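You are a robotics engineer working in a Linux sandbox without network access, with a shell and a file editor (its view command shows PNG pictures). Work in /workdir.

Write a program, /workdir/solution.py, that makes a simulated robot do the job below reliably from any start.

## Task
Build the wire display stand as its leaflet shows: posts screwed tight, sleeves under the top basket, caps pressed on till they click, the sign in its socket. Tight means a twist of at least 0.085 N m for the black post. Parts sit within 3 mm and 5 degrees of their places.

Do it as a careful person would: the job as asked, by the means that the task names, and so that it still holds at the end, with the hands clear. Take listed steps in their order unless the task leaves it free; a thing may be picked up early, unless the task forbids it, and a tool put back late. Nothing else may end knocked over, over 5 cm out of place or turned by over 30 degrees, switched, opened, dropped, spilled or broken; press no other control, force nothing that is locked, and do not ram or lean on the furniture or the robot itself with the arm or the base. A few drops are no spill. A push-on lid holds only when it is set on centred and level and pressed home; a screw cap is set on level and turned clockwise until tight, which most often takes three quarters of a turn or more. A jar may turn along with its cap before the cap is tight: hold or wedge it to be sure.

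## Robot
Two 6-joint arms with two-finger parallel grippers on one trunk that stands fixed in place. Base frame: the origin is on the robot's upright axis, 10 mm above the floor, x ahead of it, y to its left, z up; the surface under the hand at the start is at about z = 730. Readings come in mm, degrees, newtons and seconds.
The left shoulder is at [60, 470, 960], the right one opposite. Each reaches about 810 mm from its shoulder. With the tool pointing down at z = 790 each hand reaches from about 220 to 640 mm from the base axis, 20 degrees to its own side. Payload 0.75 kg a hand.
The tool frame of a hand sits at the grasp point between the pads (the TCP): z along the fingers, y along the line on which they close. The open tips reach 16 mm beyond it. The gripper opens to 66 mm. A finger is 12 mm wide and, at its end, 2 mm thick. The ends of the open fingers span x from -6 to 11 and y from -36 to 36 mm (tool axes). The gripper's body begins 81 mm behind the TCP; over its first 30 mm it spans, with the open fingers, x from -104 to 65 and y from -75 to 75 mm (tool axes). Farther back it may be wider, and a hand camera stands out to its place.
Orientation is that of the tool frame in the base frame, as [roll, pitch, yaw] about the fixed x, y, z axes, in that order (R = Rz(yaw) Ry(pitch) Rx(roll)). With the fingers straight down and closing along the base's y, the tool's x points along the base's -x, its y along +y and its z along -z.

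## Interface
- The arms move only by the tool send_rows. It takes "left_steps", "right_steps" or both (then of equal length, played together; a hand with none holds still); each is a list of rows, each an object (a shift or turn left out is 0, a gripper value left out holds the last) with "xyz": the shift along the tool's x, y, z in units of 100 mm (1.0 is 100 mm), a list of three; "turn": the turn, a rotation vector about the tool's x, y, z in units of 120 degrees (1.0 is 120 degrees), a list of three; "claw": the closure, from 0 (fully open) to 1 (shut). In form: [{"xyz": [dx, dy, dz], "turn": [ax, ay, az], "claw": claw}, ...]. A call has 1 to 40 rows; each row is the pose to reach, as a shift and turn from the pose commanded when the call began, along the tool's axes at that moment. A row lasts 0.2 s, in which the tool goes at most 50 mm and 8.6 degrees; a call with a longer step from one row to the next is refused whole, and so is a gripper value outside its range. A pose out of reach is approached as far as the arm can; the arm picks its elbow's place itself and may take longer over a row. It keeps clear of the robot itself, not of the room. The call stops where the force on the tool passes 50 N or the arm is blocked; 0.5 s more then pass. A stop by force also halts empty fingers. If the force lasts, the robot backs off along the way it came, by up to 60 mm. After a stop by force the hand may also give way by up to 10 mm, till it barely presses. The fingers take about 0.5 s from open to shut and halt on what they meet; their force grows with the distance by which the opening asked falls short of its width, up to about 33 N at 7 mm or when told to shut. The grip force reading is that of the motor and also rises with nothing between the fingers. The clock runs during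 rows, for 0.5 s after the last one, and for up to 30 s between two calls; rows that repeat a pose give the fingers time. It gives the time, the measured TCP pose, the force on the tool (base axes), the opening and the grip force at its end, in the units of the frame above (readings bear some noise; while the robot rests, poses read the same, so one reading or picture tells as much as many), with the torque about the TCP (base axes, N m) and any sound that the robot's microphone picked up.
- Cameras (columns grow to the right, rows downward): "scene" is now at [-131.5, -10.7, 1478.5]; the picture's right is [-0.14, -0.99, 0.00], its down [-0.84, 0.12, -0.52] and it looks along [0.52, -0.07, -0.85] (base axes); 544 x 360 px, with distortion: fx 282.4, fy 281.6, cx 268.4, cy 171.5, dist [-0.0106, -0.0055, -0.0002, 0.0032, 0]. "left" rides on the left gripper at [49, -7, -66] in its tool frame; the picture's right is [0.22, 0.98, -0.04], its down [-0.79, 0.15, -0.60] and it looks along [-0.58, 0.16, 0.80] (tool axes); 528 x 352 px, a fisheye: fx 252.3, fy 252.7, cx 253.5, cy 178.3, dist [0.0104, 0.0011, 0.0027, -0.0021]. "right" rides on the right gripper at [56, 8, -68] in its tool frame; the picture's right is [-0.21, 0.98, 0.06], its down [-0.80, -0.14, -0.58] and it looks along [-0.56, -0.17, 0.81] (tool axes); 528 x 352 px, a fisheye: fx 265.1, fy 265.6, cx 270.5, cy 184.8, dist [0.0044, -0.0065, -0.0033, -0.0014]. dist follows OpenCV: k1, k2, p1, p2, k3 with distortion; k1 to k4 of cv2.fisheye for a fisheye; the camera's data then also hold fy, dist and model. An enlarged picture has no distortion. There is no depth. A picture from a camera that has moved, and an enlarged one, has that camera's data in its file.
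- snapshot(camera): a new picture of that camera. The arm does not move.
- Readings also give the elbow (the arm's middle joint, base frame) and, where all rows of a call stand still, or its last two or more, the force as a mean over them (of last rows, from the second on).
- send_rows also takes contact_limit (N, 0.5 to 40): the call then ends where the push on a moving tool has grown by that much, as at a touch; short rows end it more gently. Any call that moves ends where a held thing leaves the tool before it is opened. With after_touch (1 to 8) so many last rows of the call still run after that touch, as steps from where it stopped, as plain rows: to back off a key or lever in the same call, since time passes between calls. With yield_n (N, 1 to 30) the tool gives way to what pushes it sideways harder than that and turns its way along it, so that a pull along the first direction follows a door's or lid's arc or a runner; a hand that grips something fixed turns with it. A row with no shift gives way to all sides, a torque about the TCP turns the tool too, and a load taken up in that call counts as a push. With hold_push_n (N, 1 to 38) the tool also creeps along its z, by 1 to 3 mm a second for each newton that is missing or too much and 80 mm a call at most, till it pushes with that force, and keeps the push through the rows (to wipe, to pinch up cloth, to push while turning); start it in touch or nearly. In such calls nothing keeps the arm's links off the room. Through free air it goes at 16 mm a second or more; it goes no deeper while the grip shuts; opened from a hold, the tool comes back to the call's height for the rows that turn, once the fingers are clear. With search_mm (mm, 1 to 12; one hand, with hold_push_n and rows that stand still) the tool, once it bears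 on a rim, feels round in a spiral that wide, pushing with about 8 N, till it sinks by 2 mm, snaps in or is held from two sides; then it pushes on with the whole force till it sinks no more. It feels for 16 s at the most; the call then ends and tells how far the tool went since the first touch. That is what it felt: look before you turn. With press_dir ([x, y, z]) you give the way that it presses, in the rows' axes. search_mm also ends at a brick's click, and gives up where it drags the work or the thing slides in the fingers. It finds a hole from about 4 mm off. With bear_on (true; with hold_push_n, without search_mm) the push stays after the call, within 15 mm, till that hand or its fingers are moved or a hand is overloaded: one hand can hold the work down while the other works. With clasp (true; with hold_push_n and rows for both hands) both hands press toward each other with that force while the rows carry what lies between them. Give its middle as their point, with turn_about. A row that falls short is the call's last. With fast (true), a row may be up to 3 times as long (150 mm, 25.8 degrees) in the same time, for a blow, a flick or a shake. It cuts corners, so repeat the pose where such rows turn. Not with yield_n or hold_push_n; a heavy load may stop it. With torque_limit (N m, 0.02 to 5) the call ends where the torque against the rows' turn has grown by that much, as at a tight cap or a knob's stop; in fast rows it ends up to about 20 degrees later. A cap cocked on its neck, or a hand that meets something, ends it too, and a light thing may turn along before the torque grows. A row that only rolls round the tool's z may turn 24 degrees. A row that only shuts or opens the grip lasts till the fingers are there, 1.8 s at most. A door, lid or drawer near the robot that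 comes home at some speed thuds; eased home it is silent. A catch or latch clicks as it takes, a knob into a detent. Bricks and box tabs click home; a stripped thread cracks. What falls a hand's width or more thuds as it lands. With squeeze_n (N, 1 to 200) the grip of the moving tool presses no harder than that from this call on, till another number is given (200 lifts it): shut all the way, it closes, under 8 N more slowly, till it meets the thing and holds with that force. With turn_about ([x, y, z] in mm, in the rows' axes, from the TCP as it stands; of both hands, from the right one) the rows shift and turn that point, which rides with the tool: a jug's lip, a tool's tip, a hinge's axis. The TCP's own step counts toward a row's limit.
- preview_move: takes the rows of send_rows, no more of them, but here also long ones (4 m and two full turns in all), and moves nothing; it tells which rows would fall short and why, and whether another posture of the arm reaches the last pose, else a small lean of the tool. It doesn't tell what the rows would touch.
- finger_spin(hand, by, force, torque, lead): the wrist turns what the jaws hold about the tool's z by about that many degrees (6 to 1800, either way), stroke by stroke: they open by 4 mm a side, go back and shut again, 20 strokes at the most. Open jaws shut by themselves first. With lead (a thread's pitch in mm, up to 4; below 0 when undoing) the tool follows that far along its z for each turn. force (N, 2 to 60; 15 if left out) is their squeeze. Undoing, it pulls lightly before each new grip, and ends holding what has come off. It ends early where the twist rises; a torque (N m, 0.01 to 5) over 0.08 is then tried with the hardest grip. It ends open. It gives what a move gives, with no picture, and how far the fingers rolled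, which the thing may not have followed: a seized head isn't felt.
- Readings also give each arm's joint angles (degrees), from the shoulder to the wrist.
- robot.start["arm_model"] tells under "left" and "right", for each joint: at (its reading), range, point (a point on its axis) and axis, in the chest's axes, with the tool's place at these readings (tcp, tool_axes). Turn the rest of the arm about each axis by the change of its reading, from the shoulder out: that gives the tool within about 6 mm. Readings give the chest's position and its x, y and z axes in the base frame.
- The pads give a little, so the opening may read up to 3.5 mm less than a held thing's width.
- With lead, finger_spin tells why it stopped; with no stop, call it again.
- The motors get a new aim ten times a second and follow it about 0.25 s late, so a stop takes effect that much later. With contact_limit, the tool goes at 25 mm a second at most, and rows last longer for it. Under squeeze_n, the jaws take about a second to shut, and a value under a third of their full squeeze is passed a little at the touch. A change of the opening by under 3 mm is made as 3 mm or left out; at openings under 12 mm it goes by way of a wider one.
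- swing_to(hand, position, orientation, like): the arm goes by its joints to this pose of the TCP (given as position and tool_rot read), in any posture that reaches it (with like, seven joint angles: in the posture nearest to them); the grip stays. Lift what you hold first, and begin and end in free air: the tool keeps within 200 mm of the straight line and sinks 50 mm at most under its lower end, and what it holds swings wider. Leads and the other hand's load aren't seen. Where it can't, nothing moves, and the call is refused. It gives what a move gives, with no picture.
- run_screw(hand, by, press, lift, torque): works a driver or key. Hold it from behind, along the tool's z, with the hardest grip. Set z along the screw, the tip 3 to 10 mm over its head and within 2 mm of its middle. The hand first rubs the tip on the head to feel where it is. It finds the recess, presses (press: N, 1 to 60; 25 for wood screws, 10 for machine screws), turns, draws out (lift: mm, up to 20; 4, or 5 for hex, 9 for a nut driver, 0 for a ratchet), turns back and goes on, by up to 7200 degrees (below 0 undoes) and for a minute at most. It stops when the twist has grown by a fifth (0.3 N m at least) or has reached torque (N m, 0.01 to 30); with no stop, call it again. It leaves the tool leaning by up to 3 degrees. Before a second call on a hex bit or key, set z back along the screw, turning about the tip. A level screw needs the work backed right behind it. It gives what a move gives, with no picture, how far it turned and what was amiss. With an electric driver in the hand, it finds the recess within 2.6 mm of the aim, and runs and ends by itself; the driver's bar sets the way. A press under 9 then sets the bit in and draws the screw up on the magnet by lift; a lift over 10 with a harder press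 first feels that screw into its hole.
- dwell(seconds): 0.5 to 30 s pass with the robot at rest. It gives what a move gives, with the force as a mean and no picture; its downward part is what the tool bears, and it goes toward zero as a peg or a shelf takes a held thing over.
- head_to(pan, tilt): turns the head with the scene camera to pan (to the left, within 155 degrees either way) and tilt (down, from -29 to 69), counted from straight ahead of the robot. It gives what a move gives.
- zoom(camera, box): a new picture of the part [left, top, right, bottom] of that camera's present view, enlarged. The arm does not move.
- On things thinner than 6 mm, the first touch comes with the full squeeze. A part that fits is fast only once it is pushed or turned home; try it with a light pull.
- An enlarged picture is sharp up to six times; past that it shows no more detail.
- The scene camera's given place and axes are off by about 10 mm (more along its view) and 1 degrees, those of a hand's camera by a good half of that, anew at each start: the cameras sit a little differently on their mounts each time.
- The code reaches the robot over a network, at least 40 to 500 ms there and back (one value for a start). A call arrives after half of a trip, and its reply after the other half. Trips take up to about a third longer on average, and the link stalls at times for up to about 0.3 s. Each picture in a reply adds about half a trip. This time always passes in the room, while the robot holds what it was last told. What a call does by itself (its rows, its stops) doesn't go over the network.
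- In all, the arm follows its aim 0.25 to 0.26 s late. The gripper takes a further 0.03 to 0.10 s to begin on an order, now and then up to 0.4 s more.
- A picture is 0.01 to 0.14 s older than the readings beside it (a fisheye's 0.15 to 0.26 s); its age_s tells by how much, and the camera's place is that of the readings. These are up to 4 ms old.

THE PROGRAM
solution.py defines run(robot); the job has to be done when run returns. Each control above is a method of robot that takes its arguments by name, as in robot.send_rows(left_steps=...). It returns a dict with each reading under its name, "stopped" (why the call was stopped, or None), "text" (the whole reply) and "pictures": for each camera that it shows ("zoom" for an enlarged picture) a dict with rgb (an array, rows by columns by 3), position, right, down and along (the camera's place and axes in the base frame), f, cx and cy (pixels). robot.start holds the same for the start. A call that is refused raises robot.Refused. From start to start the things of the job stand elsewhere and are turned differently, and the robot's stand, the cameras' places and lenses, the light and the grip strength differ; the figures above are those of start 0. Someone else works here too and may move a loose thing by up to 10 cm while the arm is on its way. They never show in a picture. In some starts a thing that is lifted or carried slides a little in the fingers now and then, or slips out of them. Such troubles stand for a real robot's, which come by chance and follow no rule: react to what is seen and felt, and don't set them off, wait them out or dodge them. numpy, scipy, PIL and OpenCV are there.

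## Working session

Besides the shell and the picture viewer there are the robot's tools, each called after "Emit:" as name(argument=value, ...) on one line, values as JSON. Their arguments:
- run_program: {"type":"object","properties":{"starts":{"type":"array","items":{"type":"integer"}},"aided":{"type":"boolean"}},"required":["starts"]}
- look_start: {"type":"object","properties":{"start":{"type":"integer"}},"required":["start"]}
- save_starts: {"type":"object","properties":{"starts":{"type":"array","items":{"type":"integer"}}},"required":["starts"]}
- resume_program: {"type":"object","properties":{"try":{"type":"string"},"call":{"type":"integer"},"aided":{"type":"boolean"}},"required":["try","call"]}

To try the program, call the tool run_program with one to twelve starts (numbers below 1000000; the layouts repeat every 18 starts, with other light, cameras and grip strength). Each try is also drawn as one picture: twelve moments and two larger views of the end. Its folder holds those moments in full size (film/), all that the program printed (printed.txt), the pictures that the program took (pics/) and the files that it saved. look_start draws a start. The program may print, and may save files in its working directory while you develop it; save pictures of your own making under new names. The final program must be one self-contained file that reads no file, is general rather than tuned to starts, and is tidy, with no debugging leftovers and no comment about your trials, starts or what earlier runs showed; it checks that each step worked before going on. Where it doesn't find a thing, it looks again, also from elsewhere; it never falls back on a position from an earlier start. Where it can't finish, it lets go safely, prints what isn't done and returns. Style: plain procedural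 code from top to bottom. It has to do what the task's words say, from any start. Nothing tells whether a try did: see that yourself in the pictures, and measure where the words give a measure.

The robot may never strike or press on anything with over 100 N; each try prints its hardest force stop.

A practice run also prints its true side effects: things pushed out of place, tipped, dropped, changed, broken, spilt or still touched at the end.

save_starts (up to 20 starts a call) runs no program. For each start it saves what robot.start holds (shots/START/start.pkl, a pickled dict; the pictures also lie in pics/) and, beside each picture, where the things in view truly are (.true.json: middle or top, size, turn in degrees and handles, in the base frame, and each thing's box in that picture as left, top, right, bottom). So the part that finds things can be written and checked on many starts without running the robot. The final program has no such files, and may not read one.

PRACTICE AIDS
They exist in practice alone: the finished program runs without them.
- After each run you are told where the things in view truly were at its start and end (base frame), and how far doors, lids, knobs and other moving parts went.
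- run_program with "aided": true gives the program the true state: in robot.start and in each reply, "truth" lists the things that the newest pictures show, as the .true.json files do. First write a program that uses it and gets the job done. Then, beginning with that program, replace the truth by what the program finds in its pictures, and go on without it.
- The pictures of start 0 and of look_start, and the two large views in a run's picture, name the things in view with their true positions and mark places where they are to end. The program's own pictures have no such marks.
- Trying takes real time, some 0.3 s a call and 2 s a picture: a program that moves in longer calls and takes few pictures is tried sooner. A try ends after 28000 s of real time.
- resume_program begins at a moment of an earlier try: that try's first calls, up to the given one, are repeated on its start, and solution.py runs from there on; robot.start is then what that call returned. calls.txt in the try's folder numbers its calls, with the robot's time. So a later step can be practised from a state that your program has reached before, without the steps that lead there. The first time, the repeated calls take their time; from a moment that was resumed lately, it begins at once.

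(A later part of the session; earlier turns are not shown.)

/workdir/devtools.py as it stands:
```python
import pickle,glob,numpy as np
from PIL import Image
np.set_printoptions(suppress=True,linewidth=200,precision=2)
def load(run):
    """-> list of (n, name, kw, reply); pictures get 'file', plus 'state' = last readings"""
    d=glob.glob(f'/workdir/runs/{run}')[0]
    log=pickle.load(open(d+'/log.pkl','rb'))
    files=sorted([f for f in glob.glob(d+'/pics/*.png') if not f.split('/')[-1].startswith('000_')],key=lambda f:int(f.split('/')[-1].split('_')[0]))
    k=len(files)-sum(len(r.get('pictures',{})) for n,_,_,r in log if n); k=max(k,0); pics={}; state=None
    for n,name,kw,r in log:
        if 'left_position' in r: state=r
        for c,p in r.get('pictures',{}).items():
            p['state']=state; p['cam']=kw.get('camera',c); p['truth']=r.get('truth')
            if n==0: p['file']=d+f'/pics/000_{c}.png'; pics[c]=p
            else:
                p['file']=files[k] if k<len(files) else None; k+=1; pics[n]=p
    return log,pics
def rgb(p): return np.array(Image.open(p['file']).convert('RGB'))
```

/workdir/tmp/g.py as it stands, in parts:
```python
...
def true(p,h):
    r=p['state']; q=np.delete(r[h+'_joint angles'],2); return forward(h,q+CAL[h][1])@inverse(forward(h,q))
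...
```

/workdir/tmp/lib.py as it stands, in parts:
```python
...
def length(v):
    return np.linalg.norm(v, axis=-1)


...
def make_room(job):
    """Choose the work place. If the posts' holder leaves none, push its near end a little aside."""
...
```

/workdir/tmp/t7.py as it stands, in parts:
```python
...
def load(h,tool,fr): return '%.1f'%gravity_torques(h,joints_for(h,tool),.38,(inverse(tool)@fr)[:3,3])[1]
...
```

View /workdir/tmp/s.png

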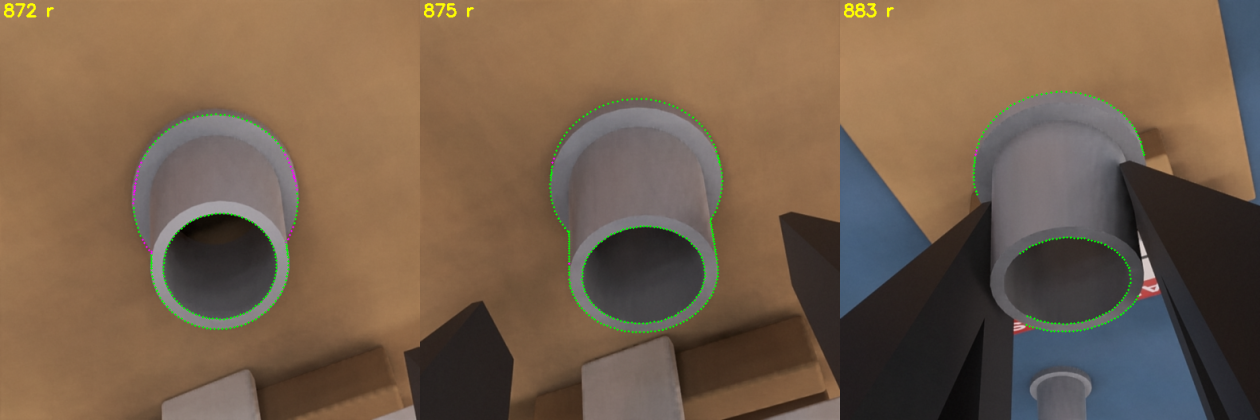

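```bash
cd /workdir/tmp; cat > u12.py <<'E'
from off import *
for d in sorted(glob.glob('/workdir/runs/*_start*')):
    run=d.split('/')[-1]; s=int(run.split('start')[1].split('_')[0])
    if s%18!=7 or not os.path.exists(d+'/log.pkl'): continue
    try: log,_=devtools.load(run)
    except Exception as e: continue
    last=None; out=[]; board=None; T=0
    for k,name,kw,r in log:
        T=r.get('t',T)
        t=[(tuple(int(x) for x in t['centre']),t.get('tilt')) for t in r.get('truth') or [] if 'price sign' in t['name']]
        board=board or [t['centre'] for t in r.get('truth') or [] if 'board' in t['name']]
        if t and t!=last: out.append('%d/%.0fs %s'%(k,T,t[0])); last=t
    if out: print(run,board,'end %.0f'%T,' '.join(out[:5]))
import json
for d in sorted(glob.glob('/workdir/shots/*'),key=lambda d:int(d.split('/')[-1])):
    T=[t for f in glob.glob(d+'/pics/*.true.json') for t in (lambda j: j if isinstance(j,list) else j.get('things',[]))(json.load(open(f)))]
    s=[t for t in T if 'price sign' in t['name']]; b=[t for t in T if 'parts board' in t['name']]
    key=lambda t: np.array(t.get('centre') or t.get('middle'))
    if s and b: print(d.split('/')[-1],'%.0f'%length(key(s[0])[:2]-key(b[0])[:2]),s[0].get('tilt'),end=' | ')
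E
python u12.py
```

```text
021_start7 [[475.0, -152.0, 754.0]] end 207 0/0s ((539, -153, 785), 5)
041_start43 [[475.0, -152.0, 754.0]] end 1800 0/0s ((539, -153, 785), 5) 1089/1780s ((546, -154, 768), 105) 1090/1781s ((606, -150, 750), 93)
043_start97 [[475.0, -152.0, 754.0]] end 2887 0/0s ((539, -152, 785), 5) 1184/1730s ((564, -147, 764), 118)
044_start115 [[475.0, -152.0, 754.0]] end 1869 0/0s ((539, -152, 785), 5) 1200/1574s ((539, -152, 785), 6) 1400/1818s ((543, -152, 786), 5) 1401/1820s ((538, -153, 790), 4) 1402/1823s ((539, -152, 851), 4)
045_start133 [[475.0, -152.0, 754.0]] end 2004 0/0s ((539, -153, 785), 5) 1355/1948s ((539, -152, 785), 5) 1356/1950s ((534, -151, 791), 4) 1357/1953s ((534, -152, 850), 4) 1360/1956s ((504, -31, 979), 12)
046_start151 [[475.0, -152.0, 754.0]] end 1961 0/0s ((539, -153, 785), 5) 579/911s ((539, -154, 785), 5) 580/913s ((539, -155, 785), 6) 967/1511s ((573, -152, 760), 110) 968/1514s ((573, -152, 760), 111)
047_start151 [[475.0, -152.0, 754.0]] end 2082 0/0s ((539, -153, 785), 5) 1338/2026s ((539, -153, 785), 4) 1339/2028s ((535, -154, 789), 4) 1340/2031s ((535, -153, 850), 4) 1343/2034s ((581, -127, 928), 12)
049_start169 [[475.0, -152.0, 754.0]] end 3491 0/0s ((539, -153, 785), 5) 880/1439s ((539, -153, 785), 6) 881/1442s ((572, -150, 761), 111) 1130/1785s ((572, -151, 761), 111) 1350/2084s ((572, -151, 760), 111)
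0 79 2 | 1 80 2 | 2 81 2 | 3 78 2 | 4 78 2 | 6 77 2 | 7 64 5 | 9 77 2 | 14 81 2 | 15 80 2 | 17 78 2 | 19 80 2 | 20 81 2 | 21 78 2 | 22 77 2 | 25 64 5 | 26 77 2 | 27 77 2 | 28 65 2 | 30 76 2 | 31 79 2 | 32 81 2 | 33 80 2 | 34 75 2 | 42 78 2 | 53 78 2 | 
```

```bash
cd /workdir
sed -n '1,/^def find_fixtures/p' src/survey.py | head -135; sed -n '/^def read_views/,/^def /p' src/survey.py
```

```text
# ---------------------------------------------------------------- finding the parts

CELL = 3.0
PLAN = np.stack(np.meshgrid(np.arange(240, 870, CELL), np.arange(-620, 620, CELL), indexing="ij"), -1)
BLUE, GREY, RED, DARK = range(4)
BOARD_TOP = 4.0
HOLDER_TOP = 33.0


def colour_masks(pic):
    if "masks" not in pic:
        red, green, blue = np.moveaxis(np.log(tints(pic)), -1, 0)
        pic["masks"] = np.uint8(255) * np.stack([(np.abs(red - blue) < 0.13) & (np.abs(green) < 0.5),
                                 (red - blue > 0.16) & (red - blue < 0.58) & (green > -0.45),
                                 is_red(tints(pic), 0.4), green < -0.8], -1)
    return pic["masks"]


def plan_view(job, views, height, in_front=(), aslant=False):
    """For each cell of the plan at this height, the share of the views that show each colour there."""
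    points = np.insert(PLAN, 2, job["table"] + height, axis=-1).astype(np.float32)
    total, weights = 0.0, 0.0
    for pic in views:
        pixels, sight = pixels_of(pic, points), pic["pose"][:3, 3] - points
        past_side_table = apply(inverse(job["corner"]), points + sight * (160 - height) / sight[..., 2:])[..., 1] > -20
        weight = (sample(covered_by(job, pic, in_front), pixels, 255) == 0) * past_side_table * (300 / length(sight)) ** 2
        weight *= 2 * unit(sight)[..., 0] ** 2 if aslant else 1
        total, weights = total + sample(colour_masks(pic), pixels) * weight[..., None], weights + weight
    return (total / 255 / (weights[..., None] + 0.2)).astype(np.float32)


def on_plan(layer, points):
    return sample(layer.astype(np.float32), (points[..., 1::-1] - PLAN[0, 0, ::-1]) / CELL, 0)


def blurred(layer, radius):
    kernel = disc(radius / CELL).astype(np.float32)
    return cv2.filter2D(layer.astype(np.float32), -1, kernel / kernel.sum())


def patches(mask):
    labels, count = ndimage.label(mask)
    return sorted((labels == label + 1 for label in range(count)), key=np.sum, reverse=True)


def peaks(score, least, apart):
    """The places where a score is highest, best first."""
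    found, score = [], score * (PLAN[..., 0] < 790)
    while score.max() > least and len(found) < 8:
        gaps = length(PLAN - PLAN[np.unravel_index(score.argmax(), score.shape)])
        weight = np.maximum(score - 0.7 * score.max(), 0) * (gaps < 10)
        found.append(np.tensordot(weight, PLAN, 2) / weight.sum())
        PEAKS.append(round(float(score.max()), 2))  #dev
        score = score * (gaps > apart)
    return found
PEAKS = []  #dev


def map_table(job, views):
    """Find the blue top, and its corner at the front on the right."""
    blue = ndimage.binary_opening(plan_view(job, views, 0)[..., BLUE] > 0.4)
    cells = PLAN[blue & patches(ndimage.binary_dilation(blue, iterations=2))[0]]
    hull = cv2.convexHull(cells.astype(np.float32))[:, 0]
    turns = rot_z(np.arange(-10, 10.1, 0.25))[:, :2, :2]
    turn = turns[np.argmax(((hull - cells.mean(0)) @ turns).min(1) @ [2, 1])]
    job["corner"] = pose(rot_z(yaw_of(turn)), np.append(turn @ (hull @ turn).min(0), 0))


def inland(job):
    """How far each cell of the plan lies from the table's front and right edges."""
    return ((PLAN - job["corner"][:2, 3]) @ job["corner"][:2, :2]).min(-1)


def find_bars(job, layer, half, beside, least):
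    """Frames on the table whose x axes run along narrow bars in a layer, with nothing at the given distances beside them."""
    cells, yaws = PLAN[layer > max(1.5 * least, np.sort(layer, axis=None)[-700])], np.arange(-180, 0, 3.0)
    if not len(cells):
        return []
    frames = pose(rot_z(yaws), np.insert(cells, 2, job["table"], axis=1)[:, None])
    along, *aside = (on_plan(layer, apply(frames, grid(np.linspace(-half, half, 16), ys, (0,)) * job["scale"])).mean(-1)
                     for ys in ((-1.5, 1.5), -np.array(beside), beside))
    score = along - 1.5 * np.maximum(*aside)
    found = []
    while score.max() > least and len(found) < 5:
        PEAKS.append(round(float(score.max()), 2))  #dev
        found.append(frames[np.unravel_index(score.argmax(), score.shape)])
        score[length(cells - found[-1][:2, 3]) < 70] = 0
    return found


def find_signs(job, views):
    band = plan_view(job, views, BOARD_TOP + (BAND_FOOT + SIGN_TOP) / 2 * job["scale"], aslant=True)[..., RED]
    large = ndimage.binary_opening(plan_view(job, views, 10)[..., RED] > 0.3, disc(15 / CELL))
    band *= (inland(job) > -30) & (blurred(large, 60) < 0.01)
    return [shift(BOARD_TOP * UP) @ frame for frame in find_bars(job, band, 45, (14, 22), 0.1)]


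def find_lying_posts(job, views):
    dark = blurred(plan_view(job, views, 10)[..., DARK], 4) * (inland(job) > 0)
    return [frame @ pose(rot_y(89.0), np.array([-POST_LENGTH / 2, 0, 8]) * job["scale"]) for frame in find_bars(job, dark, 72, (17, 24), 0.15)]


def find_posts(job, views):
    dark = [plan_view(job, views, BOARD_TOP + height * job["scale"])[..., DARK] for height in (RING_TOP, POST_LENGTH - 5)]
    score = blurred(np.minimum(*dark), 4) - 0.7 * blurred(dark[1], 24) - blurred(plan_view(job, views, HOLDER_TOP)[..., BLUE], 18)
    return [shift([*place, job["table"] + BOARD_TOP]) for place in peaks(score * (inland(job) > 15), 0.25, 35)]


def find_small_parts(job, views, kind):
    colour, height = {"cap": (RED, 10), "sleeve": (GREY, 11)}[kind]
    layer = plan_view(job, views, height, in_state(things_of(job, "sign"), "loose"))
    blob = blurred(layer[..., colour], 10)
    ring = on_plan(blurred(layer[..., colour], 5), PLAN + circle(27, 0)[:24, None, None, :2])
    surround = 1.5 * ndimage.grey_opening(blob, footprint=disc(24 / CELL)) + np.minimum(ring[:12], ring[12:]).max(0) + ring.mean(0)
    score = blob - surround / 2 - blurred(layer[..., BLUE], 7)
    return [shift([*place, job["table"] + BOARD_TOP / 2]) for place in peaks(score * (inland(job) > -8), 0.22, 24)]


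def likeness(job, views, thing):
    """How well a supposed thing's outline shows in the nearest pictures, and where they put it."""
    middle = outer_points(job, thing).mean(0)
    views = sorted(views, key=lambda pic: length(pic["pose"][:3, 3] - middle) + 4.0 * sample(pic["hidden"], pixels_of(pic, middle), 255))
    fits = [measure(job, pic, thing, doubt_of(2, (3, 3, 1.5))) for pic in views[:5]]
    shares = np.array([fit["share"] * (fit["count"] > 8) for fit in fits])
    best = np.argsort(shares)[-3:]
    return shares[best].mean(), pose(thing["pose"][:3, :3], np.median([fits[i]["pose"][:3, 3] for i in best], axis=0))


def find_kind(job, views, kind, known, ruled_out):
    """Likeness and pose of the things of one kind that the views show, the surest first."""
    if kind in ("sleeve", "cap"):
        frames = find_small_parts(job, views, kind)
    else:
def read_views(job, views, ruled_out):
    """Give the loose and the lost parts the places at which the views show them."""
    for kind in WANTED:
        parts = in_state(things_of(job, kind), "loose") + in_state(things_of(job, kind), "lost")
        known = [part["pose"] for part in in_state(parts, "loose")]
        built_in = [part["pose"] for part in in_state(things_of(job, kind), "placed", "seated", "fitted")]
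        for part in parts:
            part["state"] = "lost"
        for part, (share, frame) in zip(parts, find_kind(job, views, kind, known, built_in + ruled_out.get(kind, [])) if parts else ()):
            part.update(pose=frame, state="loose", doubt=doubt_of(0.3, 1.0), likeness=share)
    map_fixtures(job, views)


def survey(job):
```

```bash
cd /workdir; sed -n '131,204p' src/survey.py; sed -n '/^def survey/,$p' src/survey.py; sed -n '/^def joints_for/,/^def /p;/^def tool_rot/,/^def /p' src/kin.py; grep -n '^WEIGHT' src/*.py; sed -n '/^def straight_joints/,/^def /p' src/*.py; grep -v '  fit' runs/049_start169/notes.txt | awk '$1>150 && $1<260' | cut -c1-170
```

```text
def find_kind(job, views, kind, known, ruled_out):
    """Likeness and pose of the things of one kind that the views show, the surest first."""
    if kind in ("sleeve", "cap"):
        frames = find_small_parts(job, views, kind)
    else:
        frames = {"sign": find_signs, "post": find_posts}[kind](job, views)
    if kind == "post" and job["begun"]:
        frames += find_lying_posts(job, views)
    checked = [likeness(job, views, {"kind": kind, "pose": frame, "state": "loose"}) for frame in known + frames]
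    note(job, "found", kind, PEAKS, np.array([one[0] for one in checked]))  #dev
    PEAKS.clear()  #dev
    found = [(0.0, frame) for frame in ruled_out]
    for rank in sorted(range(len(checked)), key=lambda rank: 0.03 * max(rank - len(known), -2) - checked[rank][0]):
        share, frame = checked[rank]
        if share > (0.15 if job["begun"] else 0.3) and all(length(frame[:2, 3] - other[:2, 3]) > 18 for _, other in found):
            found.append((share, frame))
    return found[len(ruled_out):]


def map_fixtures(job, views):
    """Make obstacles of all else on the table: the posts' holder, the board with the sign's blocks, the leaflet.

    Once the work has begun, the known ones are only followed to where they may have been pushed.
    """
    taken = (plan_view(job, views, 0)[..., BLUE] < 0.08) & (inland(job) > 0)
    seen = []
    for patch in patches(ndimage.binary_opening(taken, disc(20 / CELL))):
        centre, size, yaw = cv2.minAreaRect(PLAN[patch].astype(np.float32))
        frame = pose(rot_z(yaw + 90 * (size[0] > size[1])), [*centre, job["table"]])
        riders = {thing["kind"]: thing for thing in in_state(job["things"], "loose") if on_plan(patch, thing["pose"][:3, 3]) > 0.5}
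        top = HOLDER_TOP if "post" in riders else BOARD_TOP if "sign" in riders else 120 if centre[0] > 720 else 70
        seen.append({"pose": frame, "state": "loose", "boxes": [(np.eye(4), np.sort(size) / 2 + CELL * (top != HOLDER_TOP), top)]})
        if top == BOARD_TOP and not job["begun"]:
            job["board"] = seen[-1]
            job["board"]["boxes"].append((inverse(frame) @ riders["sign"]["pose"], (32, 11), 17))
    if not job["begun"]:
        job["fixtures"] = seen
    for fixture in job["fixtures"]:
        for other in seen:
            gap = pose_gap(other["pose"], fixture["pose"])
            if 8 < length(gap[:2]) + abs(wrap(gap[5], 180)) < 140 and np.abs(other["boxes"][0][1] - fixture["boxes"][0][1]).max() < 11:
                fixture["pose"] = shift(gap[:3]) @ fixture["pose"] @ pose(rot_z(wrap(gap[5], 180)))
                note(job, "fixture moved", fixture["boxes"][0][1:], gap)  #dev


def look_over(job, places, cameras):
    """Take a whole picture of each place on the table, with the nearer hand and from a new side."""
    views = []
    for hand in ("right", "left"):
        park(job, OTHER[hand])
        set_grip(job, hand, FULL_OPENING)
        for place in places:
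            if (place[1] > job["middle"]) == (hand == "left"):
                cameras.append(face(job, hand, np.append(place, job["table"]), avoid=cameras[len(views)::len(places)]))
                views.append(take_picture(job, hand))
    return views


def places_to_see(job):
    edge, middle = job["corner"][1, 3], job["middle"]
    return np.vstack([grid((350, 520, 680), (edge + 60, edge + 200)), grid((420, 600), (middle + 150, middle + 260))])


def read_views(job, views, ruled_out):
    """Give the loose and the lost parts the places at which the views show them."""
    for kind in WANTED:
        parts = in_state(things_of(job, kind), "loose") + in_state(things_of(job, kind), "lost")
        known = [part["pose"] for part in in_state(parts, "loose")]
        built_in = [part["pose"] for part in in_state(things_of(job, kind), "placed", "seated", "fitted")]
        for part in parts:
            part["state"] = "lost"
        for part, (share, frame) in zip(parts, find_kind(job, views, kind, known, built_in + ruled_out.get(kind, [])) if parts else ()):
            part.update(pose=frame, state="loose", doubt=doubt_of(0.3, 1.0), likeness=share)
    map_fixtures(job, views)
def survey(job):
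    """Find all the parts, and the side of the basket on which its socket sits."""
    job["middle"] = job["base"]["pose"][1, 3]
    views, cameras = [locate_camera(job, pic) for pic in job["views"]], []
    map_table(job, views)
    places = places_to_see(job)
    for _ in range(3):
        views += look_over(job, places, cameras)
        map_table(job, views)
        read_views(job, views, {})
        if not in_state(job["things"], "lost") and any(fixture is job.get("board") for fixture in job["fixtures"]):
            break
    else:
        raise Trouble("not all the parts are to be seen")
    sides = job["basket"]["pose"] @ pose(rot_z(np.array([0.0, 180.0])))
    dark = blurred(plan_view(job, views, 20)[..., DARK], 4)
    darkness = on_plan(dark, apply(sides, (SOCKET + grid((-8, 0, 8), (2,), (0,))) * job["scale"])).mean(-1)
    note(job, "socket", darkness)  #dev
    job["basket"]["pose"] = sides[np.argmax(darkness)]
    job.update(surveyed=True, begun=True, views=[])
def joints_for(hand, tool):
    """Joint angles for a tool pose, with the forearm rolled least; NaN where it is out of reach."""
    s = SIDE[hand]
    wrist = tool[..., :3, 3] - HAND_LENGTH * tool[..., :3, 2] - SHOULDER[hand]
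    upper, span, crook = length(UPPER_ARM), length(wrist), angle_of(UPPER_ARM[0], UPPER_ARM[2])
    raised = np.arccos(np.clip((upper ** 2 + span ** 2 - FOREARM ** 2) / (2 * upper * span), -1, 1))
    bent = np.arccos(np.clip((span ** 2 - upper ** 2 - FOREARM ** 2) / (2 * upper * FOREARM), -1, 1))
    yaw = angle_of(wrist[..., 1], wrist[..., 0])
    q1 = angle_of(length(wrist[..., :2]), wrist[..., 2]) - np.degrees(raised) - crook
    q2 = np.degrees(bent) + crook
    link = rot_y(90.0 - q1 - q2) @ rot_z(-yaw) @ tool[..., :3, :3] @ TOOL_IN_LINK.T
    q3 = wrap(angle_of(link[..., 1, 0], -link[..., 2, 0]), 180.0)
    link = rot_x(-q3) @ link
    q4 = angle_of(-link[..., 2, 0], link[..., 0, 0])
    q5 = angle_of(-link[..., 1, 2], link[..., 1, 1])
    q = np.stack([s * yaw, q1, q2, s * q3, q4, s * q5], -1)
    return np.where(np.all((q >= JOINT_LOW) & (q <= JOINT_HIGH), -1, keepdims=True), q, np.nan)


def solve_near(hand, goal, q, point=ORIGIN):
def tool_rot(heading, tilt, roll=0.0):
    """Tool axes: fingers tilted from straight down toward the heading, then rolled about themselves."""
    return rot_z(heading) @ rot_y(180.0 - tilt) @ rot_z(roll)


def bearing(hand, point):
src/motion.py:5:WEIGHT = {"base": 0.0, "basket": 0.38, "post": 0.03, "sleeve": 0.0, "cap": 0.0, "sign": 0.0}
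def straight_joints(hand, q, goal, step, point=ORIGIN):
    """Joint angles along the straight way from q to the goal pose."""
    first = forward(hand, q)
    gap = pose_gap(goal, first)
    path = [q]
    for share in np.linspace(0, 1, int(max(length(gap[:3]) / step, length(gap[3:]) / 4.0)) + 2)[1:]:
        between = pose(rot_of(gap[3:] * share) @ first[:3, :3], first[:3, 3] + gap[:3] * share)
        path.append(solve_near(hand, between, path[-1], point))
    return path[1:]


def glide(job, hand, goal, step=10.0, point=ORIGIN, **options):
153 found sign [0.72, 0.14, 0.12, 0.1, 0.1] [0.85 0.12 0.12 0.   0.06]
153 found post [0.62, 0.6, 0.48, 0.47, 0.29] [0.68 0.76 0.71 0.67 0.26]
153 found sleeve [0.81, 0.69, 0.58, 0.5] [0.7  0.55 0.72 0.6 ]
153 found cap [0.97, 0.96, 0.96, 0.94, 0.26, 0.25] [0.88 0.71 0.58 0.72 0.25 0.31]
153 socket [0.67 0.03]
153 MARK survey
162 identify sign [0.66 0.68 0.9  0.9  0.9  0.8  0.61 0.02 0.25 0.51 0.21 0.14 0.88 0.74 0.11 0.17 0.46 0.37 0.13] [ 539.6  -148.97  749.91] 4.24
170 identify sleeve [0.97 0.43 0.12 0.21 0.22 0.35 0.19 0.15 0.17 0.21 0.17 0.21 0.19 0.18] [ 654.74 -175.17  747.4 ] 0.17
178 identify sleeve [0.97 0.62 0.13 0.18 0.14 0.14 0.07 0.15 0.17 0.18 0.14 0.14 0.16 0.14] [ 508.29 -237.35  746.83] 1.76
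187 identify sleeve [ 0.02 -0.02  0.12  0.12  0.15  0.14  0.15  0.14  0.14  0.13  0.18  0.18  0.18  0.12] [ 505.12 -180.09  759.91] 96.34
194 identify cap [0.96 0.62 0.25 0.22 0.38 0.32 0.37 0.29 0.3  0.3  0.41 0.37 0.28 0.25] [ 436.66 -226.9   747.36] 0.33
248 found sign [0.86, 0.16, 0.16, 0.1, 0.1] [0.93 0.76 0.   0.   0.   0.  ]
248 found post [0.67, 0.56, 0.5, 0.48, 0.37, 0.63, 0.32, 0.32, 0.31, 0.29] [0.79 0.62 0.66 0.64 0.64 0.54 0.36 0.7  0.15 0.39 0.19 0.16 0.35 0.15]
248 found sleeve [0.92, 0.83, 0.68, 0.46, 0.35, 0.3, 0.24] [0.76 0.69 0.92 0.58 0.72 0.67 0.58 0.18 0.24 0.08]
248 found cap [0.98, 0.97, 0.96, 0.95, 0.32, 0.3, 0.29, 0.24] [0.84 0.75 0.77 0.62 0.84 0.63 0.75 0.77 0.2  0.18 0.2  0.16]
248 fixture moved (array([ 85.08, 204.86]), 120) [-55.02   1.14   0.     0.     0.   161.82]
258 identify sleeve [0.89 0.49 0.24 0.17 0.2  0.23 0.32 0.27 0.21 0.19 0.19 0.19 0.22 0.22] [ 502.73 -136.47  750.02] 1.43
258 MARK check
258 MARK place
```

```bash
cd /workdir && ls && wc -l src/*.py
```

```text
both.sh
build.sh
devtools.py
exp
mk.py
old
pics
runs
sheet.py
shots
solution.py
src
src_045b
src_046
src_047
start0
tmp
tools_log.py
   221 src/calib.py
    55 src/devlog.py
   190 src/kin.py
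   204 src/motion.py
   321 src/plan.py
   113 src/shapes.py
   649 src/skills.py
   124 src/space.py
    69 src/start.py
   365 src/steps.py
   226 src/survey.py
   375 src/vis.py
    59 src/world.py
  2971 total
```

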